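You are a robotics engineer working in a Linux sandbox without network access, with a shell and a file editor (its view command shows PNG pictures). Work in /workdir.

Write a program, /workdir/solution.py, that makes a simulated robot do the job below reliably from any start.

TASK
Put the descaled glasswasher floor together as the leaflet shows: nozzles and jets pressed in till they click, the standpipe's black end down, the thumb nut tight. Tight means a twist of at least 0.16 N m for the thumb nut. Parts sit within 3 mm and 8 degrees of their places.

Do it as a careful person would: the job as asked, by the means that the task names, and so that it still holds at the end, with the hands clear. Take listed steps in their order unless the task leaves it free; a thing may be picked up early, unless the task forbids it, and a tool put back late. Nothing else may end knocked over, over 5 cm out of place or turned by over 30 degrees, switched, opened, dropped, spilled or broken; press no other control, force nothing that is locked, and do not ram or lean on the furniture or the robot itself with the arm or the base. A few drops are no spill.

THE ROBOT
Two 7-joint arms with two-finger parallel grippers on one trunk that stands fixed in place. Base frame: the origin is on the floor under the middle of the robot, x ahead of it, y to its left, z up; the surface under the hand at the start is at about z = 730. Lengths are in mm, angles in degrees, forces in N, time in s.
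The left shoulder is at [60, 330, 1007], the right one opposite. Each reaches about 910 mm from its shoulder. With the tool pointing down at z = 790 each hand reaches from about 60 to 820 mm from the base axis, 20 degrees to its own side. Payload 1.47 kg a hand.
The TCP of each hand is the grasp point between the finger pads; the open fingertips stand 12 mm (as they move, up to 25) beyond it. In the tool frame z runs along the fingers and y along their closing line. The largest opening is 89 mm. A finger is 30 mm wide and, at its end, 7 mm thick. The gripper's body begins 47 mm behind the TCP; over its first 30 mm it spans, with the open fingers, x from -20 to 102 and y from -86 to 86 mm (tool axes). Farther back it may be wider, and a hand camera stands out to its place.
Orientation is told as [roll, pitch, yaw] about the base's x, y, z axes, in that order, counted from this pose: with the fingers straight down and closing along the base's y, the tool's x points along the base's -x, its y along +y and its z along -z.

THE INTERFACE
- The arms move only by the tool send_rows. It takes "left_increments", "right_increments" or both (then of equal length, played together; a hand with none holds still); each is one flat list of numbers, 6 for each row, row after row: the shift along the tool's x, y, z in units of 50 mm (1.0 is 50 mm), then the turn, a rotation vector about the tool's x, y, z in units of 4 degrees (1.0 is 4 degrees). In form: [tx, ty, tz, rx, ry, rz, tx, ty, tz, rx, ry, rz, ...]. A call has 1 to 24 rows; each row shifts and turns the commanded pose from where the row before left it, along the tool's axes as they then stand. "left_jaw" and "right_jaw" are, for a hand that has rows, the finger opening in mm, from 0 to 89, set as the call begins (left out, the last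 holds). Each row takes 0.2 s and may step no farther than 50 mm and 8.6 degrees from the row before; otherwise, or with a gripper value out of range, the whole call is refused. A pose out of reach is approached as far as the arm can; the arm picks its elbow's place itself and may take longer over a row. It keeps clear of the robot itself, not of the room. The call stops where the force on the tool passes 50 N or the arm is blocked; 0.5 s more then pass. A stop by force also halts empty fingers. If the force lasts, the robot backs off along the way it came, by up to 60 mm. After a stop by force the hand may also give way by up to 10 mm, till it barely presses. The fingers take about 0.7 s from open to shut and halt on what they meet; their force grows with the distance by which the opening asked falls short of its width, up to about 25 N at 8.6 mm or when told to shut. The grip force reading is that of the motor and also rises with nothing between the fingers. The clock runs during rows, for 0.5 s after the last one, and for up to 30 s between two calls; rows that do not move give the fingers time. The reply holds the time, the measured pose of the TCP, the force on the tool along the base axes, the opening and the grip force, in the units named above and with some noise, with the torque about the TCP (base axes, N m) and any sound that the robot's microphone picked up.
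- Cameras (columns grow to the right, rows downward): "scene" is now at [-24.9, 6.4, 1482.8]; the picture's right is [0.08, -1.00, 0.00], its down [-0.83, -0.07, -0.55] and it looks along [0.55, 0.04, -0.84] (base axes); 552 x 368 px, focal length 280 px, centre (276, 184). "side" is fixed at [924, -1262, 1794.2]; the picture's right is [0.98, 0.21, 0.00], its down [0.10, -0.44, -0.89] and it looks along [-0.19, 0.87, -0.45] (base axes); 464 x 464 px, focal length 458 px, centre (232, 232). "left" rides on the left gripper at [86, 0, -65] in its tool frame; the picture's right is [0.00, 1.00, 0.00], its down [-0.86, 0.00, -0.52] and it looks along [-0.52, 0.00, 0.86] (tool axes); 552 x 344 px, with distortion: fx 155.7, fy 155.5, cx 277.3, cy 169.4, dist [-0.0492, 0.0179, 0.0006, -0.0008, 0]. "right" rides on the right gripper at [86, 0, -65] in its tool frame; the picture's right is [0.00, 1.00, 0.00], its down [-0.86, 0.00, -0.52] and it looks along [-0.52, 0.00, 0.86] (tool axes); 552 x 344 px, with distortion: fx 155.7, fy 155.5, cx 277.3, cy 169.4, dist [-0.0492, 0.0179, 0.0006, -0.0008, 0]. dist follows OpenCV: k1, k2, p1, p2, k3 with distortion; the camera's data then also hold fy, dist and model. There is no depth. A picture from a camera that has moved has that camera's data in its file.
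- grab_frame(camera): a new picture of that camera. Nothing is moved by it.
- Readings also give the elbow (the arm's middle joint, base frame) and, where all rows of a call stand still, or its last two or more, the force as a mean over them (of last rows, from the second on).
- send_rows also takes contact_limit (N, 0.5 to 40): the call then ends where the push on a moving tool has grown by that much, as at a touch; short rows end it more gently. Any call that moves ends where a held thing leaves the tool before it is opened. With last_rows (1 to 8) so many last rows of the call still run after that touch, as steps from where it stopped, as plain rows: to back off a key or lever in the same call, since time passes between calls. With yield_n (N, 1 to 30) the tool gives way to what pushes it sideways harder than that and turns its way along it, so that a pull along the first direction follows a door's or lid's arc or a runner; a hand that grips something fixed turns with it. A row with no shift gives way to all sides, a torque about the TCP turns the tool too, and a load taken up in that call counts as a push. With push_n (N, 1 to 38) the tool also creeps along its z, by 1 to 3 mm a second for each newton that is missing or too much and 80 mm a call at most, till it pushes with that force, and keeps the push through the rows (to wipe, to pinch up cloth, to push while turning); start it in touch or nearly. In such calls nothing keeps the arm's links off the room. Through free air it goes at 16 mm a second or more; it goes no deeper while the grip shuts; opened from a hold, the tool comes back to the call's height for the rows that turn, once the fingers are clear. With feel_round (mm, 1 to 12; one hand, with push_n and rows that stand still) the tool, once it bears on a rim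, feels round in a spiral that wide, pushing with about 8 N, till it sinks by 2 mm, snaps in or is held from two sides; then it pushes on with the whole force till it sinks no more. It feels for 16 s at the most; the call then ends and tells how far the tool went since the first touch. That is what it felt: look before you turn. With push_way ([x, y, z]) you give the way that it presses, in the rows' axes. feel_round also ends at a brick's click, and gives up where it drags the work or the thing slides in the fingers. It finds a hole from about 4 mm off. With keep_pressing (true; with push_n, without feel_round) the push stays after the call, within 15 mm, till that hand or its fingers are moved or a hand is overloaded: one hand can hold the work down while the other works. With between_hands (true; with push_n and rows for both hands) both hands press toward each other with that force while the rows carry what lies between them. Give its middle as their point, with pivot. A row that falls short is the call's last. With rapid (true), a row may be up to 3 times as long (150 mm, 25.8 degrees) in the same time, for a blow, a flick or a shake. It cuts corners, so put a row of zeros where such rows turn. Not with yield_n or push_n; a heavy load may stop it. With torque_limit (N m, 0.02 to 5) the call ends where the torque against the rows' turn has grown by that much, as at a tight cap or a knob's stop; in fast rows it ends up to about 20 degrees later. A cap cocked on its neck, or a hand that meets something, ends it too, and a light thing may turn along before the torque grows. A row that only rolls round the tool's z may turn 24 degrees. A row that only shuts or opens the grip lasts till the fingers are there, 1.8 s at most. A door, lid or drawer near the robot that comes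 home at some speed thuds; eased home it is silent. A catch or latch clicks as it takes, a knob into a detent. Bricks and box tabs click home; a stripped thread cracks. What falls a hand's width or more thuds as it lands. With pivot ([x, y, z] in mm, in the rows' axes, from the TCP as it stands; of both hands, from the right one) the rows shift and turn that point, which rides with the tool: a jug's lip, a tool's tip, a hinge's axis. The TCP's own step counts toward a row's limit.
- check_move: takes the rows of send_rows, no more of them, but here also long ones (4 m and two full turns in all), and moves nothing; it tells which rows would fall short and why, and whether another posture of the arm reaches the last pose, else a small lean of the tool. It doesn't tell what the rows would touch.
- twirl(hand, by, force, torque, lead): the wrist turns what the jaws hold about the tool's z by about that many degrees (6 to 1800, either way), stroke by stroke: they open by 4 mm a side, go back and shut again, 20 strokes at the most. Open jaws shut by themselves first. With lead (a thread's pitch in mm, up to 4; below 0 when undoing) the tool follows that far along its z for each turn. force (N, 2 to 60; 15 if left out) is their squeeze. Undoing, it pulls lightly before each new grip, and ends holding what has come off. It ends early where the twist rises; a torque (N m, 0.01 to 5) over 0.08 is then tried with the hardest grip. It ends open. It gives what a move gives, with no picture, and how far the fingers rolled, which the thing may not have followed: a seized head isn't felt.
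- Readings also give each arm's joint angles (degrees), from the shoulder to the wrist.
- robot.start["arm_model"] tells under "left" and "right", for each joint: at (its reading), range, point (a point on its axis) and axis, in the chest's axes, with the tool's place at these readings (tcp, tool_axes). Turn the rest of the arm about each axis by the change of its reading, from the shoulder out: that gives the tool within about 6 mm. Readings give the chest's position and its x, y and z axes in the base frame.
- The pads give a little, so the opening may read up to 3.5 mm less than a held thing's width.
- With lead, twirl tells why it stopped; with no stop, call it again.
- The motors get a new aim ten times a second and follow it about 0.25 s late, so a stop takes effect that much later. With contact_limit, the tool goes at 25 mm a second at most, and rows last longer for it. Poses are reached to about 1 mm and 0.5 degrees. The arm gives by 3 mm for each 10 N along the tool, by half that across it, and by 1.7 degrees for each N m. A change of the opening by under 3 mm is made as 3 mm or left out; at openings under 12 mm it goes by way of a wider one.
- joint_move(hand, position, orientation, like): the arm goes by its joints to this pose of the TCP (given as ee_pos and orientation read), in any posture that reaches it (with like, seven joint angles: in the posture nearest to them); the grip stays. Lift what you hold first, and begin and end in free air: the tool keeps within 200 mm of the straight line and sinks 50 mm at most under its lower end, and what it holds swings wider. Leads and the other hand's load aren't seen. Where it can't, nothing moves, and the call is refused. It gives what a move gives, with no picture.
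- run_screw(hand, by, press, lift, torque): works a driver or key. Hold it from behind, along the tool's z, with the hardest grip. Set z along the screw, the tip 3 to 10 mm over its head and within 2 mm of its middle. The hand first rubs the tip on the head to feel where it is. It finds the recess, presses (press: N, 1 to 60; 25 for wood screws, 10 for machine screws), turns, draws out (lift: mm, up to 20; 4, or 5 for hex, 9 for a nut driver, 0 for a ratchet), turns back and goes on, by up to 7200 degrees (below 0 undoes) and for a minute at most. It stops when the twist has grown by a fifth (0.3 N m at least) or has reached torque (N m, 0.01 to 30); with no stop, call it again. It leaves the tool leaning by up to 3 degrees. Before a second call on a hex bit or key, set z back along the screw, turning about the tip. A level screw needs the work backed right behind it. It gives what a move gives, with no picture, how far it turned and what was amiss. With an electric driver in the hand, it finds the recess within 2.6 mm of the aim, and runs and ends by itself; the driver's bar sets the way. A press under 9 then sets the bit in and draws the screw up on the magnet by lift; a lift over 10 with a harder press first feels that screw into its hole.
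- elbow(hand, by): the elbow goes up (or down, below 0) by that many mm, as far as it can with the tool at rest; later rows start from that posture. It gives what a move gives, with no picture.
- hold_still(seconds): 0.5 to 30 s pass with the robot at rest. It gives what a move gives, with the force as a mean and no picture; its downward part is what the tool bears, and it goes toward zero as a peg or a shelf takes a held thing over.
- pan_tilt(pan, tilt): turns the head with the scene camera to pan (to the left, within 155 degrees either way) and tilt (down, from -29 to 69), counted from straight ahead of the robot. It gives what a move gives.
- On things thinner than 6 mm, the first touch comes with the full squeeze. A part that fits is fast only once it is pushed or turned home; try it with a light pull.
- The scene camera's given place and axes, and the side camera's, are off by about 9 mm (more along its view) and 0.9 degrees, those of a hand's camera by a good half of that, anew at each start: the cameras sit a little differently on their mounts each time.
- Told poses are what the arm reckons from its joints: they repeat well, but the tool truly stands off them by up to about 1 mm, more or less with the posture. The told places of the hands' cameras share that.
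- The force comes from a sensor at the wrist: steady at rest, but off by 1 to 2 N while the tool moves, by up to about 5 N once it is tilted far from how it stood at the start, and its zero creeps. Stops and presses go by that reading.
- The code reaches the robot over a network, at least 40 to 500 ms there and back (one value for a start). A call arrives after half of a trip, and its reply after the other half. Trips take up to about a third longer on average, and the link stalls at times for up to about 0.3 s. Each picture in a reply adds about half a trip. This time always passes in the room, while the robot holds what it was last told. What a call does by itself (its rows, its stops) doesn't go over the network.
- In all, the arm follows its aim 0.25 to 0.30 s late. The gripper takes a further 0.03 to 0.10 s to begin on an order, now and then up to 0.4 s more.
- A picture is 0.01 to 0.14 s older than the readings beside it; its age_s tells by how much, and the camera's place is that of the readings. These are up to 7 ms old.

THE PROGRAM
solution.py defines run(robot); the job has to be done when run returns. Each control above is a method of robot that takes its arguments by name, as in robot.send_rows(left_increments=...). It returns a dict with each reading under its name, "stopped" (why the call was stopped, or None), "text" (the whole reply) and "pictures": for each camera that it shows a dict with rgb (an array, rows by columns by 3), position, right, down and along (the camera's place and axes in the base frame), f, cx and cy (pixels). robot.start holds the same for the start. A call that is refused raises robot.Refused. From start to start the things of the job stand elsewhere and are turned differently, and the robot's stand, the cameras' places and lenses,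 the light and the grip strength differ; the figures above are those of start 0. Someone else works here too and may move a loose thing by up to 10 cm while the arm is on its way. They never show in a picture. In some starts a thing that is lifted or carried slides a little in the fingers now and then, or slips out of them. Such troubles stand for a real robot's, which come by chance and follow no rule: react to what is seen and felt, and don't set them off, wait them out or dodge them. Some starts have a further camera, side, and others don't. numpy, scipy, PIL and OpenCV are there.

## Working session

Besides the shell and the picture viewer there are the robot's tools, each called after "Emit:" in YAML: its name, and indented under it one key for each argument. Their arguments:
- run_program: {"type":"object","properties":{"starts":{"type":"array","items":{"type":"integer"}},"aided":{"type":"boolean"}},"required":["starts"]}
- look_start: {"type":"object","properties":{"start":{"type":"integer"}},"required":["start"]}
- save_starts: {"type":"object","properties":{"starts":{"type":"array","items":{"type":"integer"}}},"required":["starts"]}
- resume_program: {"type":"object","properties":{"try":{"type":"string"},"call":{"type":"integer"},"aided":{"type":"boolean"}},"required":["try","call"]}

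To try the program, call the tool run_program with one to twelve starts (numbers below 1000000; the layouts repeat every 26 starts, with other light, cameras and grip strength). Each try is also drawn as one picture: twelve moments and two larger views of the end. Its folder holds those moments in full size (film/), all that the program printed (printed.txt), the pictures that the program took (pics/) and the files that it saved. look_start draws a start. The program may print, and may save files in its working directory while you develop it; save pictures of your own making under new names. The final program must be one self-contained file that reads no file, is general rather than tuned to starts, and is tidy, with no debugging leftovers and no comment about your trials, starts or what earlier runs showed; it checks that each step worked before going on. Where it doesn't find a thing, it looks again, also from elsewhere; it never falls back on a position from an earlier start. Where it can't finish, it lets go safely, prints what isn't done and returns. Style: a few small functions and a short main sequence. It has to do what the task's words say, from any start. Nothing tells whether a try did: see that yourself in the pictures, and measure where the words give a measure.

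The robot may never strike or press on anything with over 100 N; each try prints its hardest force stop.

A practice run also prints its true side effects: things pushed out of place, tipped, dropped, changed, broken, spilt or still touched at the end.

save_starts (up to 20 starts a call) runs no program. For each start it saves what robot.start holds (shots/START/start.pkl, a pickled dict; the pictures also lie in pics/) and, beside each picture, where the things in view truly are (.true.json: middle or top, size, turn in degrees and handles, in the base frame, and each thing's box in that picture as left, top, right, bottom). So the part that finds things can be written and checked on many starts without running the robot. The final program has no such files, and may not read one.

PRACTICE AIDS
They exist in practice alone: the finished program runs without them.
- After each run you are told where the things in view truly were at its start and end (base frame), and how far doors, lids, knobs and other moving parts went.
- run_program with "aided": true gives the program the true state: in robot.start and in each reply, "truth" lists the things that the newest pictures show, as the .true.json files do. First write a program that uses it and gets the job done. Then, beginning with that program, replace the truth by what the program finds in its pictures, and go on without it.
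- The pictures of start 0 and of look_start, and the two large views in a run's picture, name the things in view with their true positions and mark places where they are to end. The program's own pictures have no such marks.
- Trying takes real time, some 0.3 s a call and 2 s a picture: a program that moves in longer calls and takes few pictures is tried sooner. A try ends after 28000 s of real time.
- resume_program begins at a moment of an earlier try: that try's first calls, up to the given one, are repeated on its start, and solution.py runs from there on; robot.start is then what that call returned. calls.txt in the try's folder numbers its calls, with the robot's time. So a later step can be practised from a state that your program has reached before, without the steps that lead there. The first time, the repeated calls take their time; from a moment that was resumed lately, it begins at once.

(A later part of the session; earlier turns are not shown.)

Emit:
run_program:
  starts: [0,1,2,5,7,8,10,11]

```text
start 0: the program ran to its end; ended at 1673 s after 918 calls; force stops 0; side effects: none; picture: runs/028_start0/film.png
truly, at the start (base frame, mm): glasswasher floor middle [465.0, 50.0, 799.0], turned -90.0 degrees; filter cup middle [341.0, -155.0, 750.0], turned -20.0 degrees; strainer lid middle [313.0, -319.0, 741.0], turned 163.0 degrees; filter cup middle [644.0, -157.0, 750.0], turned -60.0 degrees; strainer lid middle [592.0, -375.0, 741.0], turned 153.0 degrees; standpipe middle [507.0, -170.0, 759.0], turned 11.0 degrees; bearing bush middle [663.0, -34.0, 737.0], turned 78.0 degrees; wash arm middle [472.0, 266.0, 739.0], turned -3.0 degrees; spacer middle [399.0, -237.0, 737.0], turned 19.0 degrees; rinse arm middle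 [482.0, 343.0, 738.0], turned 1.0 degrees; thrust washer middle [622.0, -298.0, 734.0], turned -62.0 degrees; wash nozzle middle [440.0, 533.0, 740.0], turned 162.0 degrees; wash nozzle middle [619.0, 470.0, 740.0], turned 173.0 degrees; wash nozzle middle [310.0, 503.0, 740.0], turned -26.0 degrees; wash nozzle middle [597.0, 524.0, 740.0], turned -41.0 degrees; rinse jet middle [314.0, 362.0, 737.0], turned -102.0 degrees
truly, at the end (base frame, mm): glasswasher floor middle [465.0, 50.0, 799.0], turned -90.0 degrees; filter cup middle [380.0, 150.0, 757.0], turned 12.0 degrees; strainer lid middle [380.0, 150.0, 781.0], turned -137.0 degrees; filter cup middle [380.0, -50.0, 757.0], turned -30.0 degrees; strainer lid middle [380.0, -49.0, 781.0], turned -162.0 degrees; standpipe middle [550.0, -40.0, 766.0], turned 22.0 degrees; bearing bush middle [465.0, 49.0, 792.0], turned 54.0 degrees; wash arm middle [464.0, 50.0, 809.0], turned -89.0 degrees; spacer middle [464.0, 50.0, 825.0], turned 52.0 degrees; rinse arm middle [465.0, 50.0, 840.0], turned -1.0 degrees; thrust washer middle [465.0, 50.0, 853.0], turned -17.0 degrees; wash nozzle middle [463.0, 165.0, 816.0], turned 133.0 degrees; wash nozzle middle [465.0, -10.0, 816.0], turned -62.0 degrees; wash nozzle middle [464.0, 110.0, 816.0], turned -40.0 degrees; wash nozzle middle [466.0, -65.0, 816.0], turned -55.0 degrees; rinse jet middle [520.0, 49.0, 847.0], turned -175.0 degrees
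464.3  49.7 894.5] h45 [ 0. -0.] F [1.  0.  0.2] w 31.5 J [2, 27, 47, 102, -23, 59, 14] ez 1249 ["stopped in row 2 (right hand): the force on the tool changed by as much as was asked; the commanded pose now lies on the row's line, as far along as the tool got"]
  LOWER [ 0.47 -0.4   1.8 ] [1.  0.  0.2]
  . r 1491.1 [464.6  50.5 892.3] h49 [-0. -1.] F [ 9.2 -0.1  8.3] w 30.9 J [4, 27, 46, 103, -24, 58, 10] ez 1252 ['the right tool went since the first touch: [0.4, 1.0, -2.1]']
  . r 1492.1 [465.   50.4 892.1] h45 [-0. -0.] F [10.6  1.5  6.6] w 30.9 J [4, 27, 45, 102, -22, 59, 13] ez 1250 
  LOWER [-0.11 -0.09 -0.59] [10.6  1.5  6.6]
  . r 1556.4 [464.5  49.7 888.9] h-105 [0. 0.] F [0.4 0.5 0.1] w 47.1 J [41, 20, 1, 103, 0, 56, 148] ez 1262 ['fingers rolled: 1050.0', 'strokes: 7']
  . r 1617.8 [464.5  49.7 886.4] h-116 [ 0. -1.] F [0.6 0.3 0.1] w 47.1 J [46, 20, -3, 104, 1, 54, 158] ez 1263 ['fingers rolled: 910.0', 'strokes: 6']
  . r 1651.2 [464.2  49.1 886. ] h53 [ 0. -0.] F [1.2 0.3 0.6] w 47.7 J [24, 21, 20, 104, -8, 55, -4] ez 1262 ['fingers rolled: 184.0', 'strokes: 4', 'stopped: the twist at the wrist rose to the torque asked for']
  . r 1652.6 [464.1  49.1 886. ] h53 [ 0. -0.] F [1.1 0.3 0.6] w 59.7 J [24, 21, 20, 104, -8, 55, -4] ez 1262 
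  WAY 25 0 0
  . r 1653.7 [463.6  48.5 910.2] h53 [ 0. -0.] F [ 0.7  0.3 -0.4] w 59.1 J [24, 19, 21, 102, -8, 58, -4] ez 1267 
  . r 1657.6 [ 399.2 -448.3 1000.6] h0 [ 0. -0.] F [0.6 0.2 0.3] w 59.7 J [-7, -23, -10, 133, -4, 69, -15] ez 1297 
DONE thumb nut 19 clock 1418.8 1657.6
  WAY 0 0 0
  . l 1661.3 [458.2  54.8 914.3] h-35 [ -8. -12.] F [0.8 0.7 0.7] w 69.9 J [9, -3, 25, 134, 2, 33, -1] ez 1301 
  . l 1663.3 [457.1  53.5 914.5] h-35 [ -8. -12.] F [0.8 0.6 0.7] w 69.9 J [9, -3, 25, 134, 2, 33, -1] ez 1302 
  . picture 119
  ARM [463.73  49.67 270.54   0.52] [0.51] [(0.6, 0.51), (0.5, 0.51), (0.6, 0.51)]
ALIGN wash arm -0.6
  WAY 0 0 0
  . l 1665.2 [457.6  52.8 947.2] h-35 [ -9. -12.] F [0.7 0.7 0.7] w 69.9 J [9, -6, 25, 131, 4, 39, -3] ez 1303 
  . l 1666.4 [457.5  52.9 946.8] h-35 [ -9. -12.] F [0.7 0.6 0.7] w 69.9 J [9, -6, 25, 131, 4, 39, -3] ez 1303 
  . picture 120
  ARM [464.54  50.49 359.     0.5 ] [0.56] [(0.5, 0.55), (0.5, 0.56), (0.5, 0.55)]
ALIGN rinse arm 1.0
  WAY 0 0 0
  . l 1670.4 [399.8 449.  999.6] h-0 [ 0. -0.] F [0.5 0.7 0.5] w 69.9 J [-13, -22, -5, 133, -2, 68, -17] ez 1298 
  . r 1672.6 [ 399.5 -449.5 1000.8] h0 [ 0. -0.] F [0.9 0.4 0.4] w 71.1 J [-7, -23, -10, 133, -4, 69, -15] ez 1297

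start 1: the program ran to its end; ended at 779 s after 325 calls; force stops 0; side effects: none; picture: runs/028_start1/film.png
truly, at the start (base frame, mm): glasswasher floor middle [615.0, 50.0, 799.0], turned -90.0 degrees; filter cup middle [512.0, -177.0, 750.0], turned 142.0 degrees; strainer lid middle [747.0, -227.0, 741.0], turned 22.0 degrees; filter cup middle [601.0, -165.0, 750.0], turned 7.0 degrees; strainer lid middle [638.0, -349.0, 741.0], turned 43.0 degrees; standpipe middle [675.0, -452.0, 759.0], turned 82.0 degrees; bearing bush middle [432.0, -98.0, 737.0], turned -155.0 degrees; wash arm middle [576.0, 264.0, 739.0], turned -2.0 degrees; spacer middle [774.0, -134.0, 737.0], turned 13.0 degrees; rinse arm middle [615.0, 333.0, 738.0], turned 0.0 degrees; thrust washer middle [763.0, -425.0, 734.0], turned 155.0 degrees; wash nozzle middle [857.0, 411.0, 740.0], turned -116.0 degrees; wash nozzle middle [488.0, 517.0, 740.0], turned 75.0 degrees; wash nozzle middle [744.0, 542.0, 740.0], turned 85.0 degrees; wash nozzle middle [766.0, 452.0, 740.0], turned 18.0 degrees; rinse jet middle [533.0, 499.0, 737.0], turned 126.0 degrees
truly, at the end (base frame, mm): glasswasher floor middle [615.0, 49.0, 799.0], turned -90.0 degrees; filter cup middle [529.0, 150.0, 757.0], turned 177.0 degrees; strainer lid middle [659.0, -72.0, 776.0], turned 36.0 degrees; filter cup middle [530.0, -51.0, 757.0], turned 21.0 degrees; strainer lid middle [530.0, -50.0, 781.0], turned 73.0 degrees; standpipe middle [701.0, -40.0, 766.0], turned 133.0 degrees; bearing bush middle [432.0, -98.0, 737.0], turned -155.0 degrees; wash arm middle [576.0, 264.0, 739.0], turned -2.0 degrees; spacer middle [774.0, -134.0, 737.0], turned 13.0 degrees; rinse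 arm middle [615.0, 333.0, 738.0], turned 0.0 degrees; thrust washer middle [763.0, -425.0, 734.0], turned 155.0 degrees; wash nozzle middle [857.0, 411.0, 740.0], turned -116.0 degrees; wash nozzle middle [488.0, 517.0, 740.0], turned 75.0 degrees; wash nozzle middle [744.0, 542.0, 740.0], turned 85.0 degrees; wash nozzle middle [766.0, 452.0, 740.0], turned 18.0 degrees; rinse jet middle [533.0, 499.0, 737.0], turned 126.0 degrees
. ] h-0 [ 0. -0.] F [0.3 0.2 0.3] w 69.5 J [-26, -22, 5, 133, 2, 68, -21] ez 1296 
  WAY 0 0 0
  . l 720.1 [713.7 321.6 894.6] h-49 [-11. -10.] F [0.2 0.  0.1] w 69.9 J [-18, 34, 20, 87, 0, 50, -51] ez 1222 
  . l 722.3 [713.6 320.2 893.3] h-49 [-11. -10.] F [0.1 0.1 0.2] w 69.9 J [-18, 34, 20, 87, 0, 50, -51] ez 1222 
  . picture 73
  WAY 0 0 0
  . l 726.1 [473.8 -17.7 892.9] h-53 [-12.  -9.] F [ 0.6 -0.1  0.4] w 69.9 J [8, 11, 31, 122, -4, 33, -11] ez 1286 
  . l 727.5 [473.7 -17.8 892.8] h-53 [-12.  -9.] F [0.3 0.  0.2] w 69.9 J [8, 11, 31, 122, -3, 33, -11] ez 1286 
  . picture 74
  WAY 0 0 0
  . l 731.7 [ 400.3  450.7 1000. ] h0 [ 0. -0.] F [-0.1 -0.2  0.2] w 69.9 J [-23, -22, 3, 133, 1, 68, -20] ez 1298 
  WAY 0 0 0
  . r 735.7 [ 748.1 -131.9  895.2] h45 [ 11. -11.] F [0.4 0.3 0.4] w 69.5 J [1, 45, 19, 69, -7, 53, -27] ez 1177 
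  . r 737.9 [ 747.  -132.   893.9] h45 [ 11. -11.] F [0.3 0.3 0.7] w 69.5 J [1, 45, 19, 70, -7, 53, -27] ez 1177 
  . picture 75
  WAY 0 0 0
  . r 742.1 [ 399.1 -450.5 1000.1] h0 [ 0. -0.] F [0.6 0.1 0.5] w 69.5 J [-26, -22, 6, 133, 2, 69, -22] ez 1298 
  WAY 0 0 0
  . l 745.1 [581.5 396.3 893.7] h63 [13. -7.] F [-0.1 -0.1  0.3] w 69.9 J [-20, 11, 18, 118, -23, 45, 75] ez 1285 
  . l 746.5 [580.3 396.3 893.8] h63 [13. -7.] F [-0.2 -0.2  0.4] w 69.9 J [-20, 10, 18, 119, -23, 45, 75] ez 1284 
  . picture 76
  WAY 0 0 0
  . l 750.3 [400.  449.9 999.2] h-0 [-0. -0.] F [ 0.2 -0.2  0. ] w 69.9 J [-26, -22, 6, 133, 2, 68, -22] ez 1297 
  WAY 0 0 0
  . r 753.4 [ 550.1 -252.   894. ] h64 [13. -6.] F [0.7 0.4 0.7] w 69.5 J [-8, 5, 13, 125, 17, 42, -70] ez 1294 
  . r 754.8 [ 549.6 -252.4  894. ] h64 [14. -7.] F [0.5 0.2 0.7] w 69.5 J [-8, 5, 13, 126, 17, 42, -70] ez 1294 
  . picture 77
LEAF [836. 174. -13.] 0.4
RACK [608. 434.   0.] 0.49
STOCK 14 of 15 arm(616,332) 0.70/0.18 arm(576,262) 0.66/0.22 nut(556,-332) 0.84/0.13 nozzle(488,516) 0.76/0.09 spacer(774,-134) 0.76/0.09 bush(432,-98) 0.56/0.07 washer(766,-424) 0.52/0.01 jet(530,496) 0.48/0.05 nozzle(860,412) 0.44/0.09 jet(578,372) 0.43/0.05 nozzle(768,452) 0.38/0.09 jet(622,570) 0.35/0.05 nozzle(746,542) 0.27/0.09 jet(680,538) 0.25/0.05
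Trying again: no strainer lid was found
Stopped, as the strainer lid gave too much trouble. Not fitted: strainer lid, bush, wash arm, nozzle, nozzle, nozzle, nozzle, spacer, rinse arm, jet, jet, jet, jet, washer, thumb nut
  WAY 0 0 0
  . r 778.7 [ 400.2 -451.  1000.5] h-0 [ 0. -0.] F [ 0.3 -0.2  0. ] w 69.5 J [-26, -22, 5, 133, 2, 69, -21] ez 1298

start 2: the program ran to its end; ended at 1828 s after 1221 calls; force stops 0; side effects: none; picture: runs/028_start2/film.png
truly, at the start (base frame, mm): glasswasher floor middle [658.0, -9.0, 799.0], turned -88.0 degrees; filter cup middle [711.0, -441.0, 750.0], turned -69.0 degrees; strainer lid middle [594.0, -459.0, 741.0], turned 148.0 degrees; filter cup middle [568.0, -237.0, 750.0], turned -72.0 degrees; strainer lid middle [461.0, -260.0, 741.0], turned -17.0 degrees; standpipe middle [559.0, -314.0, 759.0], turned -46.0 degrees; bearing bush middle [667.0, -214.0, 737.0], turned 113.0 degrees; wash arm middle [626.0, 205.0, 739.0], turned -1.0 degrees; spacer middle [830.0, -349.0, 737.0], turned 104.0 degrees; rinse arm middle [578.0, 268.0, 738.0], turned 2.0 degrees; thrust washer middle [736.0, -327.0, 734.0], turned -2.0 degrees; wash nozzle middle [670.0, 553.0, 740.0], turned 103.0 degrees; wash nozzle middle [593.0, 494.0, 740.0], turned 118.0 degrees; wash nozzle middle [790.0, 294.0, 740.0], turned 171.0 degrees; wash nozzle middle [639.0, 481.0, 740.0], turned 140.0 degrees; rinse jet middle [464.0, 361.0, 737.0], turned -98.0 degrees
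truly, at the end (base frame, mm): glasswasher floor middle [658.0, -9.0, 799.0], turned -88.0 degrees; filter cup middle [578.0, -112.0, 757.0], turned -17.0 degrees; strainer lid middle [569.0, 88.0, 781.0], turned -152.0 degrees; filter cup middle [569.0, 88.0, 757.0], turned -41.0 degrees; strainer lid middle [577.0, -111.0, 781.0], turned -2.0 degrees; standpipe middle [747.0, -96.0, 766.0], turned -30.0 degrees; bearing bush middle [658.0, -9.0, 792.0], turned 115.0 degrees; wash arm middle [658.0, -9.0, 809.0], turned -89.0 degrees; spacer middle [658.0, -9.0, 825.0], turned 116.0 degrees; rinse arm middle [658.0, -8.0, 840.0], turned -178.0 degrees; thrust washer middle [658.0, -9.0, 853.0], turned 27.0 degrees; wash nozzle middle [659.0, -69.0, 816.0], turned 91.0 degrees; wash nozzle middle [657.0, 51.0, 816.0], turned 104.0 degrees; wash nozzle middle [661.0, -124.0, 816.0], turned 174.0 degrees; wash nozzle middle [656.0, 106.0, 816.0], turned 119.0 degrees; rinse jet middle [603.0, -10.0, 847.0], turned 6.0 degrees
71 
  . l 1796.0 [655.6  76.1 829.7] h92 [-0. -0.] F [ 0.1  0.1 -0.3] w 32.9 J [15, 43, 11, 78, -8, 59, 120] ez 1185 
  . l 1797.2 [655.4  76.2 829.7] h92 [-0. -0.] F [ 0.3  0.1 -0.4] w 48.8 J [15, 43, 11, 78, -8, 59, 120] ez 1185 
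  WAY 75 0 0
  . l 1798.3 [655.3  75.7 903.8] h92 [-0.  0.] F [ 0.4  0.2 -1. ] w 48.8 J [15, 39, 11, 72, -7, 69, 119] ez 1202 
  . l 1802.5 [650.9  -4.5 915. ] h-30 [ -7. -13.] F [ 0.3  0.1 -0.3] w 69.9 J [3, 38, 35, 83, -27, 51, 15] ez 1212 
  . l 1803.5 [651.1  -4.5 915.4] h-29 [ -7. -13.] F [ 0.2  0.2 -0.2] w 69.9 J [3, 38, 35, 83, -27, 51, 15] ez 1212 
  . picture 131
  ARM [658.68  -9.22 271.2    0.08] [0.69] [(0.1, 0.69), (0.1, 0.68), (0.1, 0.69)]
ALIGN wash arm 1.1
  WAY 0 0 0
  . l 1804.7 [651.3  -4.8 947. ] h-30 [ -7. -13.] F [-0.1  0.3 -0.2] w 69.9 J [3, 36, 36, 81, -25, 55, 14] ez 1218 
  . l 1805.7 [651.4  -4.6 946.9] h-30 [ -7. -13.] F [ 0.   0.3 -0.2] w 69.9 J [3, 36, 36, 81, -25, 55, 14] ez 1218 
  . picture 132
  ARM [658.91  -8.11 191.56  -0.43] [0.66] [(-0.4, 0.66), (-0.4, 0.66), (-0.4, 0.66)]
ALIGN rinse arm -9.3
  WAY 0 0 0
  . l 1809.9 [ 400.9  449.2 1001.2] h-0 [0. 0.] F [ 0.2  0.1 -0.5] w 69.9 J [-37, -23, 16, 133, 6, 69, -25] ez 1295 
  . l 1811.9 [400.  449.4 999.9] h-0 [-0. -0.] F [ 0.3  0.2 -0.4] w 69.9 J [-18, -22, -1, 133, 0, 68, -19] ez 1297 
  WAY 0 0 0
  . r 1814.9 [574.4 -24.8 892. ] h11 [-0. -0.] F [-1.7 -0.6 -0.7] w 39.2 J [20, 29, 12, 91, -7, 60, 23] ez 1238 
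  . r 1816.9 [574.7 -25.2 861.5] h11 [-0. -0.] F [-1.9 -0.6 -0.6] w 39.2 J [20, 30, 12, 93, -7, 56, 24] ez 1232 
  . r 1818.1 [574.6 -25.2 861.5] h11 [-0. -0.] F [-2.  -0.4 -0.5] w 23.3 J [20, 30, 12, 93, -7, 56, 24] ez 1232 
  . r 1819.2 [573.3 -11.  861.8] h2 [-0. -0.] F [-1.8 -0.5 -0.5] w 23.3 J [23, 32, 10, 91, -7, 57, 34] ez 1227 
  . r 1820.4 [573.3 -11.  861.7] h2 [-0. -0.] F [-1.9 -0.5 -0.6] w 39.2 J [23, 32, 10, 91, -7, 57, 34] ez 1227 
  WAY 25 0 0
  . r 1821.4 [572.9 -11.8 887.4] h2 [0. 0.] F [-1.9 -0.2 -0.6] w 39.2 J [23, 30, 11, 89, -6, 60, 33] ez 1234 
  . r 1823.0 [651.6 -11.9 947.8] h28 [  7. -13.] F [-2.3 -0.4 -0.4] w 70.3 J [17, 30, 14, 84, -9, 51, 5] ez 1234 
  . r 1824.0 [651.8 -12.3 947.8] h28 [  7. -13.] F [-2.3 -0.5 -0.5] w 70.3 J [17, 30, 14, 84, -9, 51, 5] ez 1234 
  . picture 133
  ARM [658.45  -8.67 182.21  -0.05] [0.63] [(-0.0, 0.62), (-0.1, 0.61), (-0.1, 0.63)]
ALIGN rinse arm 0.1
  WAY 0 0 0
  . r 1828.0 [ 400.3 -449.2  999.9] h0 [-0. -0.] F [-2.2 -1.1 -0.4] w 70.3 J [-11, -22, -6, 133, -2, 68, -16] ez 1297

start 5: the program ran to its end; ended at 1271 s after 771 calls; force stops 0; side effects: none; picture: runs/028_start5/film.png
truly, at the start (base frame, mm): glasswasher floor middle [638.0, 44.0, 799.0], turned -90.0 degrees; filter cup middle [732.0, -188.0, 750.0], turned -73.0 degrees; strainer lid middle [650.0, -337.0, 741.0], turned 165.0 degrees; filter cup middle [482.0, -294.0, 750.0], turned -86.0 degrees; strainer lid middle [849.0, -233.0, 741.0], turned -170.0 degrees; standpipe middle [555.0, -198.0, 759.0], turned 13.0 degrees; bearing bush middle [616.0, -222.0, 737.0], turned -143.0 degrees; wash arm middle [609.0, 265.0, 739.0], turned -4.0 degrees; spacer middle [713.0, -369.0, 737.0], turned -71.0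 degrees; rinse arm middle [633.0, 349.0, 738.0], turned -2.0 degrees; thrust washer middle [462.0, -161.0, 734.0], turned -51.0 degrees; wash nozzle middle [448.0, 524.0, 740.0], turned 121.0 degrees; wash nozzle middle [458.0, 371.0, 740.0], turned 170.0 degrees; wash nozzle middle [539.0, 551.0, 740.0], turned 40.0 degrees; wash nozzle middle [786.0, 570.0, 740.0], turned 30.0 degrees; rinse jet middle [454.0, 434.0, 737.0], turned 155.0 degrees
truly, at the end (base frame, mm): glasswasher floor middle [638.0, 44.0, 799.0], turned -90.0 degrees; filter cup middle [554.0, 145.0, 757.0], turned -43.0 degrees; strainer lid middle [552.0, -54.0, 781.0], turned -165.0 degrees; filter cup middle [552.0, -55.0, 757.0], turned -54.0 degrees; strainer lid middle [554.0, 144.0, 781.0], turned -125.0 degrees; standpipe middle [723.0, -46.0, 766.0], turned 26.0 degrees; bearing bush middle [638.0, 44.0, 792.0], turned -140.0 degrees; wash arm middle [638.0, 44.0, 809.0], turned -90.0 degrees; spacer middle [638.0, 44.0, 825.0], turned -32.0 degrees; rinse arm middle [638.0, 44.0, 840.0], turned -1.0 degrees; wash nozzle middle [638.0, 159.0, 816.0], turned 92.0 degrees; wash nozzle middle [638.0, -16.0, 816.0], turned 172.0 degrees; wash nozzle middle [638.0, 104.0, 816.0], turned 9.0 degrees; wash nozzle middle [639.0, -71.0, 816.0], turned 16.0 degrees; rinse jet middle [526.0, 45.0, 847.0], turned -177.0 degrees; rinse jet middle [693.0, 43.0, 847.0], turned -138.0 degrees
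3.8 895.9] h30 [ 1. -2.] F [-0.4  0.1  2.7] w 30.8 J [18, 51, 27, 57, -22, 73, 11] ez 1155 
  LOWER [-0.15 -0.08  2.  ] [-0.4  0.1  2.7]
  . r 1094.1 [639.1  43.4 895.8] h31 [ 2. -1.] F [0.6 1.2 0.9] w 30.8 J [18, 51, 27, 57, -21, 73, 11] ez 1154 ['the right tool went since the first touch: [0.1, -0.6, 0.0]', 'stopped in row 2 (right hand): it sank and bears again, or is held from two sides; the commanded pose is now the measured one']
  . r 1094.9 [639.   43.7 895.7] h30 [ 1. -2.] F [-0.6  0.7  3.2] w 30.8 J [18, 51, 27, 56, -21, 74, 11] ez 1152 
  LOWER [-0.06  0.03  1.8 ] [-0.6  0.7  3.2]
  . r 1158.3 [637.9  43.7 890.4] h-130 [-0. -1.] F [-0.1  0.   0.3] w 47.2 J [41, 50, -15, 56, 11, 73, 158] ez 1153 ['fingers rolled: 1060.0', 'strokes: 7']
  . r 1219.7 [639.2  44.1 887.6] h-131 [-0. -1.] F [-0.2 -0.2  0.4] w 47.2 J [42, 51, -18, 55, 13, 74, 158] ez 1149 ['fingers rolled: 900.0', 'strokes: 6']
  . r 1253.8 [638.2  43.7 886.5] h78 [-0. -1.] F [-0.2 -0.2  0.4] w 47.2 J [25, 51, 16, 54, -13, 74, -39] ez 1148 ['fingers rolled: 206.0', 'strokes: 4', 'stopped: the twist at the wrist rose to the torque asked for']
  . r 1255.0 [638.2  43.7 886.4] h78 [-0. -1.] F [-0.2 -0.2  0.5] w 59.1 J [25, 51, 16, 54, -13, 74, -39] ez 1148 
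  WAY 25 0 0
  . r 1256.6 [638.2  43.8 910.6] h78 [-0. -1.] F [-0.2 -0.2  0.6] w 59.1 J [25, 51, 16, 51, -13, 78, -39] ez 1150 
  . r 1259.9 [ 397.2 -449.1  998.9] h-0 [ 0. -0.] F [-0.1  0.   0.2] w 59.1 J [-11, -23, -7, 134, -2, 68, -16] ez 1297 
DONE thumb nut 19 clock 1011.4 1259.9
  WAY 0 0 0
  . l 1262.8 [631.   45.7 916.3] h-26 [ -6. -13.] F [-0.7 -1.5  0.1] w 70.0 J [4, 26, 25, 97, -16, 44, 10] ez 1247 
  . l 1263.8 [630.8  46.2 916.6] h-26 [ -7. -13.] F [-0.9 -1.7  0. ] w 70.0 J [4, 26, 25, 97, -16, 44, 10] ez 1246 
  . picture 90
  ARM [638.38  43.98 270.21   0.15] [0.59] [(0.1, 0.58), (0.1, 0.58), (0.1, 0.59)]
ALIGN wash arm -0.7
  WAY 0 0 0
  . l 1264.9 [629.8  46.3 947.9] h-26 [ -7. -13.] F [-1.1 -1.4 -0.5] w 70.0 J [4, 24, 26, 95, -14, 48, 9] ez 1253 
  . l 1266.0 [630.3  46.2 948.3] h-27 [ -7. -14.] F [-0.9 -1.7  0. ] w 70.0 J [4, 24, 26, 95, -14, 48, 9] ez 1253 
  . picture 91
  ARM [638.21  43.72 359.56   0.12] [0.6] [(0.1, 0.59), (0.1, 0.6), (0.1, 0.6)]
ALIGN rinse arm -0.0
  WAY 0 0 0
  . l 1269.8 [ 402.1  449.3 1000.5] h-0 [ 0. -0.] F [-0.3 -0.6 -0.5] w 70.0 J [-26, -22, 6, 133, 2, 68, -22] ez 1298 
  . r 1271.0 [ 397.5 -449.2  998.9] h0 [-0. -0.] F [-0.3 -0.2  0.3] w 71.0 J [-11, -23, -7, 134, -3, 68, -16] ez 1297

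start 7: the program crashed; ended at 558 s after 369 calls; force stops 0; side effects: none; picture: runs/028_start7/film.png
truly, at the start (base frame, mm): glasswasher floor middle [694.0, -11.0, 799.0], turned -175.0 degrees; filter cup middle [613.0, -255.0, 750.0], turned -177.0 degrees; strainer lid middle [461.0, -444.0, 741.0], turned -5.0 degrees; filter cup middle [805.0, -217.0, 750.0], turned 45.0 degrees; strainer lid middle [600.0, -380.0, 741.0], turned 167.0 degrees; standpipe middle [548.0, -278.0, 759.0], turned -154.0 degrees; bearing bush middle [864.0, -440.0, 737.0], turned -70.0 degrees; wash arm middle [642.0, 209.0, 739.0], turned -5.0 degrees; spacer middle [707.0, -245.0, 737.0], turned 0.0 degrees; rinse arm middle [601.0, 292.0, 738.0], turned 3.0 degrees; thrust washer middle [523.0, -204.0, 734.0], turned 169.0 degrees; wash nozzle middle [669.0, 475.0, 740.0], turned -151.0 degrees; wash nozzle middle [790.0, 384.0, 740.0], turned 86.0 degrees; wash nozzle middle [498.0, 502.0, 740.0], turned 3.0 degrees; wash nozzle middle [593.0, 534.0, 740.0], turned -74.0 degrees; rinse jet middle [444.0, 360.0, 737.0], turned 149.0 degrees
truly, at the end (base frame, mm): glasswasher floor middle [694.0, -11.0, 799.0], turned -175.0 degrees; filter cup middle [586.0, 66.0, 757.0], turned -164.0 degrees; strainer lid middle [586.0, 66.0, 781.0], turned 40.0 degrees; filter cup middle [786.0, 83.0, 757.0], turned 60.0 degrees; strainer lid middle [786.0, 83.0, 781.0], turned -163.0 degrees; standpipe middle [611.0, -103.0, 766.0], turned 178.0 degrees; bearing bush middle [693.0, -11.0, 792.0], turned -18.0 degrees; wash arm middle [694.0, -10.0, 809.0], turned -79.0 degrees; spacer middle [707.0, -245.0, 737.0], turned 0.0 degrees; rinse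 arm middle [601.0, 292.0, 738.0], turned 3.0 degrees; thrust washer middle [523.0, -204.0, 734.0], turned 169.0 degrees; wash nozzle middle [672.0, 103.0, 816.0], turned -156.0 degrees; wash nozzle middle [683.0, 49.0, 816.0], turned 93.0 degrees; wash nozzle middle [498.0, 502.0, 740.0], turned 3.0 degrees; wash nozzle middle [706.0, -69.0, 816.0], turned -77.0 degrees; rinse jet middle [444.0, 360.0, 737.0], turned 149.0 degrees
06.9  -69.25 806.94] [ 0.48  1.22 10.1 ]
  . l 547.3 [705.7 -71.1 844.3] h12 [  7. -20.] F [ 1.   0.2 11.2] w 17.9 J [33, 62, 5, 44, -25, 62, 58] ez 1094 
    press [707.   -69.45 806.84] [-0.07  1.04 11.1 ]
  . l 548.1 [705.6 -71.  844. ] h12 [  7. -20.] F [ 0.4  0.5 12.2] w 17.9 J [33, 62, 5, 45, -25, 62, 58] ez 1094 
    press [706.9  -69.35 806.54] [-0.5   0.52 12.1 ]
  . l 548.9 [705.4 -71.  843.8] h12 [  7. -20.] F [ 1.1 -0.6 12.6] w 17.9 J [33, 62, 5, 45, -25, 61, 58] ez 1096 
    press [706.79 -69.46 806.34] [ 0.73  0.96 12.5 ]
  . l 549.7 [705.3 -71.  843.5] h12 [  7. -20.] F [ 0.7 -0.4 13.5] w 17.9 J [33, 62, 5, 46, -25, 61, 58] ez 1096 
    press [706.69 -69.46 806.04] [ 0.45  0.62 13.4 ]
  . l 550.6 [704.9 -71.1 840. ] h12 [  7. -20.] F [ 1.5 -0.8 11.8] w 17.9 J [33, 62, 5, 46, -25, 61, 58] ez 1094 ['heard: snap']
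    press [706.22 -69.51 802.54] [ 1.01  1.31 11.7 ]
  . l 552.4 [705.1 -71.2 842.6] h12 [  7. -19.] F [-0.4  0.1 -0.2] w 17.9 J [34, 64, 5, 42, -24, 64, 57] ez 1086 
  . l 553.6 [705.5 -72.2 843.2] h12 [  7. -19.] F [ 0.  -0.2  0.6] w 29.7 J [34, 64, 5, 41, -24, 64, 57] ez 1084 
Trying again: there is no clear way
  . l 555.1 [705.3 -71.4 842.8] h12 [  7. -19.] F [-0.1 -0.8  0.1] w 41.6 J [34, 64, 5, 42, -24, 64, 57] ez 1087 
Trying again: there is no clear way
  . l 556.7 [705.6 -71.5 843.1] h12 [  7. -19.] F [-0.2 -0.2 -0.1] w 53.6 J [34, 64, 5, 42, -24, 64, 57] ez 1086 
Trying again: there is no clear way
  . l 558.2 [705.6 -71.5 843. ] h12 [  7. -19.] F [ 0.1 -0.2  0.1] w 65.5 J [34, 64, 5, 42, -24, 64, 57] ez 1086 
Trying again: there is no clear way
Trying again: there is no clear way
Trying again: there is no clear way
Stopped, as the nozzle gave too much trouble. Not fitted: nozzle, spacer, rinse arm, jet, jet, jet, jet, washer, thumb nut
Traceback (most recent call last):
  File "solution.py", line 1228, in run
    let_go(bench)
    ~~~~~~^^^^^^^
  File "solution.py", line 1197, in let_go
    bench.park(hand)
    ~~~~~~~~~~^^^^^^
  File "solution.py", line 761, in park
    self.travel(hand, hand.home, tool_axes(0), alone=False)
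    ~~~~~~~~~~~^^^^^^^^^^^^^^^^^^^^^^^^^^^^^^^^^^^^^^^^^^^^
  File "solution.py", line 751, in travel
    raise Trouble('there is no clear way')
<run_path>.Trouble: there is no clear way

start 8: the program ran to its end; ended at 1334 s after 818 calls; force stops 0; side effects: none; picture: runs/028_start8/film.png
truly, at the start (base frame, mm): glasswasher floor middle [666.0, 44.0, 799.0], turned -91.0 degrees; filter cup middle [805.0, -257.0, 750.0], turned -5.0 degrees; strainer lid middle [613.0, -348.0, 741.0], turned -111.0 degrees; filter cup middle [742.0, -415.0, 750.0], turned -163.0 degrees; strainer lid middle [586.0, -168.0, 741.0], turned -71.0 degrees; standpipe middle [856.0, -123.0, 759.0], turned -86.0 degrees; bearing bush middle [605.0, -243.0, 737.0], turned -83.0 degrees; wash arm middle [693.0, 253.0, 739.0], turned -3.0 degrees; spacer middle [522.0, -307.0, 737.0], turned 83.0 degrees; rinse arm middle [649.0, 325.0, 738.0], turned 0.0 degrees; thrust washer middle [705.0, -314.0, 734.0], turned 75.0 degrees; wash nozzle middle [726.0, 547.0, 740.0], turned 146.0 degrees; wash nozzle middle [843.0, 511.0, 740.0], turned -178.0 degrees; wash nozzle middle [621.0, 556.0, 740.0], turned -135.0 degrees; rinse jet middle [516.0, 431.0, 737.0], turned -173.0 degrees; rinse jet middle [487.0, 270.0, 737.0], turned -67.0 degrees
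truly, at the end (base frame, mm): glasswasher floor middle [666.0, 44.0, 799.0], turned -91.0 degrees; filter cup middle [583.0, 146.0, 757.0], turned 39.0 degrees; strainer lid middle [577.0, -54.0, 781.0], turned -81.0 degrees; filter cup middle [578.0, -54.0, 757.0], turned -134.0 degrees; strainer lid middle [583.0, 146.0, 781.0], turned -41.0 degrees; standpipe middle [749.0, -48.0, 766.0], turned -86.0 degrees; wash arm middle [666.0, 43.0, 809.0], turned -91.0 degrees; rinse arm middle [666.0, 43.0, 840.0], turned -2.0 degrees; wash nozzle middle [664.0, -17.0, 816.0], turned -169.0 degrees; wash nozzle middle [667.0, 103.0, 816.0], turned 130.0 degrees; wash nozzle middle [663.0, -72.0, 816.0], turned 167.0 degrees; wash nozzle middle [668.0, 158.0, 816.0], turned -153.0 degrees; rinse jet middle [554.0, 47.0, 847.0], turned -178.0 degrees; rinse jet middle [777.0, 39.0, 847.0], turned -176.0 degrees; rinse jet middle [721.0, 41.0, 847.0], turned -171.0 degrees; rinse jet middle [611.0, 45.0, 847.0], turned 175.0 degrees
0 [665.2  43.3 897.2] h30 [ 3. -5.] F [-1.7  0.   2.4] w 30.7 J [11, 56, 42, 54, -36, 73, 15] ez 1134 
  LOWER [-0.03 -0.    2.4 ] [-1.7  0.   2.4]
  . r 1156.4 [665.1  43.6 896.4] h29 [ 3. -6.] F [-0.8  0.   1.1] w 30.7 J [12, 56, 40, 54, -36, 73, 16] ez 1136 ['the right tool went since the first touch: [0.0, 0.2, -0.6]', 'stopped in row 2 (right hand): it sank and bears again, or is held from two sides; the commanded pose is now the measured one']
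  . r 1157.2 [665.2  43.5 896.4] h30 [ 3. -5.] F [-1.3 -0.1  2.8] w 30.7 J [12, 56, 41, 53, -35, 73, 15] ez 1134 
  LOWER [ 0.01 -0.03  1.6 ] [-1.3 -0.1  2.8]
  . r 1220.7 [665.1  43.6 888.2] h-121 [ 2. -5.] F [-0.1  0.8  0.2] w 47.3 J [37, 52, -11, 54, 9, 69, 149] ez 1145 ['fingers rolled: 1050.0', 'strokes: 7']
  . r 1282.3 [665.7  43.5 884.5] h-132 [ 2. -4.] F [ 0.3  0.5 -0.2] w 47.3 J [40, 53, -17, 52, 15, 70, 157] ez 1140 ['fingers rolled: 910.0', 'strokes: 6']
  . r 1315.4 [665.   43.3 883.6] h35 [ 2. -4.] F [ 0.1 -0.1 -0.1] w 47.3 J [27, 52, 9, 54, -8, 68, 0] ez 1145 ['fingers rolled: 183.0', 'strokes: 4', 'stopped: the twist at the wrist rose to the torque asked for']
  . r 1316.6 [665.   43.3 883.6] h35 [ 2. -4.] F [ 0.  -0.1 -0.1] w 59.3 J [27, 52, 9, 54, -8, 68, 0] ez 1145 
  WAY 25 0 0
  . r 1317.5 [664.5  43.1 908.4] h35 [ 2. -4.] F [0.2 0.4 0.1] w 59.3 J [27, 51, 9, 51, -7, 72, 0] ez 1146 
  . r 1321.5 [ 399.  -449.5 1000.8] h-0 [ 0. -0.] F [-0.2  0.3 -0.2] w 59.3 J [-5, -23, -12, 133, -4, 69, -14] ez 1296 
DONE thumb nut 19 clock 1091.7 1321.5
  WAY 0 0 0
  . l 1325.2 [657.6  48.7 916.1] h-25 [ -6. -14.] F [-0.1 -1.2 -0.1] w 70.1 J [9, 30, 18, 90, -12, 45, 7] ez 1235 
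  . l 1327.0 [657.6  47.4 915.7] h-25 [ -6. -14.] F [-0.4 -0.9  0.1] w 70.1 J [10, 30, 18, 90, -13, 45, 7] ez 1234 
  . picture 98
  ARM [665.02  41.75 268.56   0.2 ] [0.5] [(0.2, 0.5), (-0.2, 0.48), (3.1, 0.43)]
ALIGN wash arm 0.1
  WAY 0 0 0
  . l 1328.2 [657.2  47.3 947. ] h-25 [ -7. -14.] F [-0.2 -1.1  0.2] w 70.1 J [9, 28, 19, 88, -12, 50, 7] ez 1241 
  . l 1329.2 [656.9  46.9 946.7] h-25 [ -7. -14.] F [-0.1 -1.   0.1] w 70.1 J [10, 28, 19, 88, -12, 50, 7] ez 1241 
  . picture 99
  ARM [665.36  42.35 358.06   0.14] [0.55] [(0.2, 0.53), (0.1, 0.55), (0.2, 0.53)]
ALIGN rinse arm 0.6
  WAY 0 0 0
  . l 1332.3 [ 400.1  450.5 1001.7] h-0 [-0. -0.] F [-0.2 -1.5  0.3] w 70.1 J [-17, -22, -2, 133, 0, 68, -19] ez 1298 
  . r 1334.3 [ 399.3 -450.1 1000.1] h-0 [ 0. -0.] F [-0.1  0.1  0.3] w 71.3 J [-5, -23, -12, 133, -4, 69, -14] ez 1297

start 10: the program ran to its end; ended at 1368 s after 848 calls; force stops 0; side effects: none; picture: runs/028_start10/film.png
truly, at the start (base frame, mm): glasswasher floor middle [654.0, -41.0, 799.0], turned -90.0 degrees; filter cup middle [524.0, -371.0, 750.0], turned 86.0 degrees; strainer lid middle [488.0, -495.0, 741.0], turned 166.0 degrees; filter cup middle [795.0, -397.0, 750.0], turned -98.0 degrees; strainer lid middle [539.0, -252.0, 741.0], turned 0.0 degrees; standpipe middle [682.0, -285.0, 759.0], turned -158.0 degrees; bearing bush middle [571.0, -452.0, 737.0], turned 3.0 degrees; wash arm middle [631.0, 154.0, 739.0], turned 3.0 degrees; spacer middle [437.0, -213.0, 737.0], turned -49.0 degrees; rinse arm middle [579.0, 236.0, 738.0], turned -1.0 degrees; thrust washer middle [740.0, -286.0, 734.0], turned 152.0 degrees; wash nozzle middle [498.0, 461.0, 740.0], turned 37.0 degrees; wash nozzle middle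 [825.0, 263.0, 740.0], turned 116.0 degrees; wash nozzle middle [446.0, 402.0, 740.0], turned -64.0 degrees; wash nozzle middle [702.0, 418.0, 740.0], turned -104.0 degrees; rinse jet middle [637.0, 431.0, 737.0], turned 112.0 degrees
truly, at the end (base frame, mm): glasswasher floor middle [654.0, -41.0, 799.0], turned -90.0 degrees; filter cup middle [569.0, -142.0, 757.0], turned 101.0 degrees; strainer lid middle [567.0, 59.0, 781.0], turned -149.0 degrees; filter cup middle [568.0, 58.0, 757.0], turned -69.0 degrees; strainer lid middle [570.0, -143.0, 781.0], turned 5.0 degrees; standpipe middle [740.0, -131.0, 766.0], turned -148.0 degrees; bearing bush middle [653.0, -41.0, 792.0], turned 42.0 degrees; wash arm middle [653.0, -42.0, 809.0], turned -91.0 degrees; rinse arm middle [654.0, -42.0, 840.0], turned 0.0 degrees; thrust washer middle [654.0, -41.0, 853.0], turned -175.0 degrees; wash nozzle middle [655.0, 73.0, 816.0], turned 21.0 degrees; wash nozzle middle [652.0, -157.0, 816.0], turned 116.0 degrees; wash nozzle middle [653.0, -102.0, 816.0], turned -17.0 degrees; wash nozzle middle [654.0, 18.0, 816.0], turned -106.0 degrees; rinse jet middle [766.0, -43.0, 847.0], turned 175.0 degrees; rinse jet middle [542.0, -41.0, 847.0], turned 171.0 degrees
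hanged by as much as was asked; the commanded pose now lies on the row's line, as far along as the tool got"]
  LOWER [ 0.62 -0.32  1.9 ] [-1.  -0.6  0.2]
  . r 1197.8 [656.1 -41.7 893.2] h30 [-0.  0.] F [-0.6 -0.8  0.5] w 30.8 J [5, 48, 35, 65, -26, 74, 8] ez 1170 ['the right tool went since the first touch: [1.5, 0.8, -1.5]', 'stopped in row 2 (right hand): it sank and bears again, or is held from two sides; the commanded pose is now the measured one']
  . r 1198.6 [656.  -41.7 893.2] h30 [-0.  0.] F [-0.2 -0.6  1.9] w 30.8 J [4, 48, 35, 66, -26, 73, 8] ez 1170 
  LOWER [0.05 0.03 0.4 ] [-0.2 -0.6  1.9]
  . r 1262.8 [654.5 -42.8 888.5] h-130 [0. 0.] F [-0.5 -0.2  0. ] w 47.1 J [34, 43, -14, 68, 10, 69, 150] ez 1185 ['fingers rolled: 1060.0', 'strokes: 7']
  . r 1325.8 [654.1 -42.9 883.9] h-140 [0. 0.] F [-0.3 -0.3 -0.1] w 47.1 J [38, 44, -19, 68, 14, 69, 158] ez 1182 ['fingers rolled: 910.0', 'strokes: 6']
  . r 1350.8 [654.4 -43.2 883.9] h-80 [0. 0.] F [-0.5 -0.3  0.1] w 47.1 J [31, 43, -9, 68, 7, 68, 102] ez 1185 ['fingers rolled: 133.0', 'strokes: 3', 'stopped: the twist at the wrist rose to the torque asked for']
  . r 1352.0 [654.4 -43.2 883.9] h-80 [0. 0.] F [-0.5 -0.3  0.1] w 59.3 J [31, 43, -9, 68, 7, 68, 102] ez 1185 
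  WAY 25 0 0
  . r 1353.0 [654.1 -43.1 909.1] h-80 [0. 0.] F [-0.5 -0.1  0.1] w 59.3 J [31, 42, -9, 66, 6, 72, 102] ez 1188 
  . r 1356.0 [ 400.5 -450.3 1000. ] h0 [ 0. -0.] F [-0.5 -0.2 -0.2] w 59.3 J [12, -25, -27, 133, -12, 70, -8] ez 1292 
  . r 1357.4 [ 399.5 -450.   999.9] h0 [ 0. -0.] F [-0.6 -0.1  0.1] w 59.3 J [-18, -22, 0, 133, 0, 68, -19] ez 1298 
DONE thumb nut 19 clock 1142.1 1357.4
  WAY 0 0 0
  . r 1361.1 [648.6 -47.8 917.1] h26 [  6. -14.] F [-0.4 -0.1  0.1] w 69.9 J [10, 28, 18, 93, -12, 45, 7] ez 1240 
  . r 1362.9 [648.7 -46.4 915.5] h26 [  6. -14.] F [-0.3 -0.4  0. ] w 69.9 J [10, 28, 18, 93, -12, 45, 7] ez 1240 
  . picture 101
  ARM [653.47 -42.76 269.34   0.05] [0.69] [(0.0, 0.69), (0.0, 0.69), (0.0, 0.69)]
ALIGN wash arm 0.9
  WAY 0 0 0
  . r 1364.3 [648.  -45.6 948. ] h26 [  7. -13.] F [-0.4 -0.4 -0.5] w 69.9 J [10, 27, 19, 90, -11, 49, 6] ez 1246 
  . r 1365.3 [647.9 -45.6 947.8] h26 [  7. -13.] F [-0.4 -0.4 -0.3] w 69.9 J [10, 27, 19, 90, -11, 49, 6] ez 1246 
  . picture 102
  ARM [654.42 -42.39 359.39  -0.25] [0.69] [(-0.3, 0.68), (-0.3, 0.68), (-0.2, 0.69)]
ALIGN rinse arm 0.9
  WAY 0 0 0
  . r 1368.4 [ 399.9 -450.9 1001. ] h0 [0. 0.] F [-0.7 -0.4 -0.4] w 69.9 J [-17, -22, -2, 133, 0, 69, -19] ez 1298

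start 11: the program ran to its end; ended at 1371 s after 817 calls; force stops 0; side effects: none; picture: runs/028_start11/film.png
truly, at the start (base frame, mm): glasswasher floor middle [615.0, -100.0, 799.0], turned -90.0 degrees; filter cup middle [465.0, -355.0, 750.0], turned -69.0 degrees; strainer lid middle [687.0, -520.0, 741.0], turned 143.0 degrees; filter cup middle [562.0, -358.0, 750.0], turned 23.0 degrees; strainer lid middle [785.0, -353.0, 741.0], turned 2.0 degrees; standpipe middle [530.0, -487.0, 759.0], turned 178.0 degrees; bearing bush middle [695.0, -324.0, 737.0], turned -175.0 degrees; wash arm middle [594.0, 109.0, 739.0], turned 5.0 degrees; spacer middle [423.0, -191.0, 737.0], turned -119.0 degrees; rinse arm middle [714.0, 182.0, 738.0], turned 0.0 degrees; thrust washer middle [586.0, -421.0, 734.0], turned -94.0 degrees; wash nozzle middle [553.0, 374.0, 739.0], turned -3.0 degrees; wash nozzle middle [555.0, 195.0, 740.0], turned -159.0 degrees; wash nozzle middle [487.0, 366.0, 740.0], turned -91.0 degrees; rinse jet middle [457.0, 193.0, 737.0], turned 48.0 degrees; thumb nut middle [644.0, -332.0, 738.0], turned -5.0 degrees
truly, at the end (base frame, mm): glasswasher floor middle [615.0, -100.0, 799.0], turned -90.0 degrees; filter cup middle [530.0, 0.0, 757.0], turned -43.0 degrees; strainer lid middle [531.0, -199.0, 781.0], turned 173.0 degrees; filter cup middle [530.0, -199.0, 757.0], turned 38.0 degrees; strainer lid middle [529.0, 0.0, 781.0], turned 32.0 degrees; standpipe middle [700.0, -190.0, 766.0], turned -151.0 degrees; bearing bush middle [615.0, -100.0, 792.0], turned -140.0 degrees; wash arm middle [614.0, -100.0, 809.0], turned 89.0 degrees; spacer middle [615.0, -100.0, 825.0], turned -114.0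 degrees; rinse arm middle [615.0, -101.0, 840.0], turned -1.0 degrees; thrust washer middle [615.0, -100.0, 853.0], turned -62.0 degrees; wash nozzle middle [615.0, -40.0, 816.0], turned 0.0 degrees; wash nozzle middle [612.0, -215.0, 816.0], turned 43.0 degrees; wash nozzle middle [613.0, -160.0, 816.0], turned -112.0 degrees; rinse jet middle [727.0, -102.0, 847.0], turned -173.0 degrees; rinse jet middle [560.0, -100.0, 847.0], turned 176.0 degrees
37, 46, 88, -28, 66, 9] ez 1216 ["stopped in row 2 (right hand): the force on the tool changed by as much as was asked; the commanded pose now lies on the row's line, as far along as the tool got"]
  LOWER [0.66 0.06 2.4 ] [-0.3  0.3  0.7]
  . r 1196.5 [617.2 -99.1 893.3] h30 [ 1. -1.] F [0.2 0.7 0.5] w 30.7 J [-11, 36, 44, 89, -27, 64, 9] ez 1220 ['the right tool went since the first touch: [1.3, 0.7, -2.3]', 'stopped in row 2 (right hand): it sank and bears again, or is held from two sides; the commanded pose is now the measured one']
  . r 1197.3 [617.5 -98.9 893.2] h30 [ 0. -0.] F [ 0.5  1.  -0.4] w 30.7 J [-11, 37, 44, 88, -27, 65, 9] ez 1218 
  LOWER [-0.02 -0.04  0.1 ] [ 0.5  1.  -0.4]
  . r 1260.9 [615.  -99.8 889. ] h-131 [-0. -0.] F [0.1 0.4 0.6] w 47.2 J [31, 29, -10, 90, 5, 60, 150] ez 1236 ['fingers rolled: 1060.0', 'strokes: 7']
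  . r 1322.1 [615.7 -99.6 884.2] h-141 [-0.  1.] F [0.  0.1 0.6] w 47.2 J [36, 31, -17, 89, 10, 61, 157] ez 1231 ['fingers rolled: 910.0', 'strokes: 6']
  . r 1355.3 [ 615.2 -100.3  884. ] h33 [-0.  0.] F [-0.1  0.5  0.8] w 47.2 J [13, 30, 11, 90, -6, 60, -6] ez 1235 ['fingers rolled: 183.0', 'strokes: 4', 'stopped: the twist at the wrist rose to the torque asked for']
  . r 1356.6 [ 615.2 -100.3  884. ] h33 [-0.  0.] F [-0.2  0.4  0.7] w 59.2 J [13, 30, 11, 90, -6, 60, -6] ez 1235 
  WAY 25 0 0
  . r 1357.5 [ 614.4 -100.6  907.7] h33 [-0.  0.] F [-0.4  0.4  0.1] w 59.2 J [13, 28, 11, 88, -6, 63, -6] ez 1240 
  . r 1361.0 [ 398.7 -448.7 1000.4] h-0 [-0. -0.] F [-0.1  0.3  0.9] w 59.2 J [-9, -23, -8, 133, -3, 69, -16] ez 1297 
DONE thumb nut 19 clock 1131.7 1361.0
  WAY 0 0 0
  . r 1363.9 [ 607.3 -101.4  915.6] h22 [  6. -14.] F [-0.2  0.4  0.4] w 70.1 J [11, 16, 11, 109, -5, 39, 4] ez 1273 
  . r 1365.0 [ 607.6 -101.9  915.6] h23 [  6. -14.] F [-0.4  0.2  0.8] w 70.1 J [11, 16, 11, 109, -5, 39, 3] ez 1273 
  . picture 101
  ARM [ 614.11 -100.21   88.97   -0.03] [0.6] [(-0.0, 0.59), (0.0, 0.59), (-0.0, 0.6)]
ALIGN wash arm 1.0
  WAY 0 0 0
  . r 1366.4 [ 607.3 -102.3  948.2] h23 [  6. -14.] F [ 0.  -0.2  0.8] w 70.4 J [11, 14, 12, 107, -4, 43, 3] ez 1278 
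  . r 1367.5 [ 607.3 -102.4  947.8] h23 [  6. -14.] F [0.  0.  0.6] w 70.4 J [11, 14, 12, 107, -4, 43, 3] ez 1278 
  . picture 102
  ARM [ 614.77 -100.43  359.22   -0.2 ] [0.66] [(-0.2, 0.66), (-0.2, 0.66), (-0.2, 0.66)]
ALIGN rinse arm 0.7
  WAY 0 0 0
  . r 1370.5 [ 398.6 -449.9  999.8] h0 [ 0. -0.] F [-0.8  0.5  0.3] w 70.1 J [-9, -23, -8, 133, -3, 68, -16] ez 1296
```

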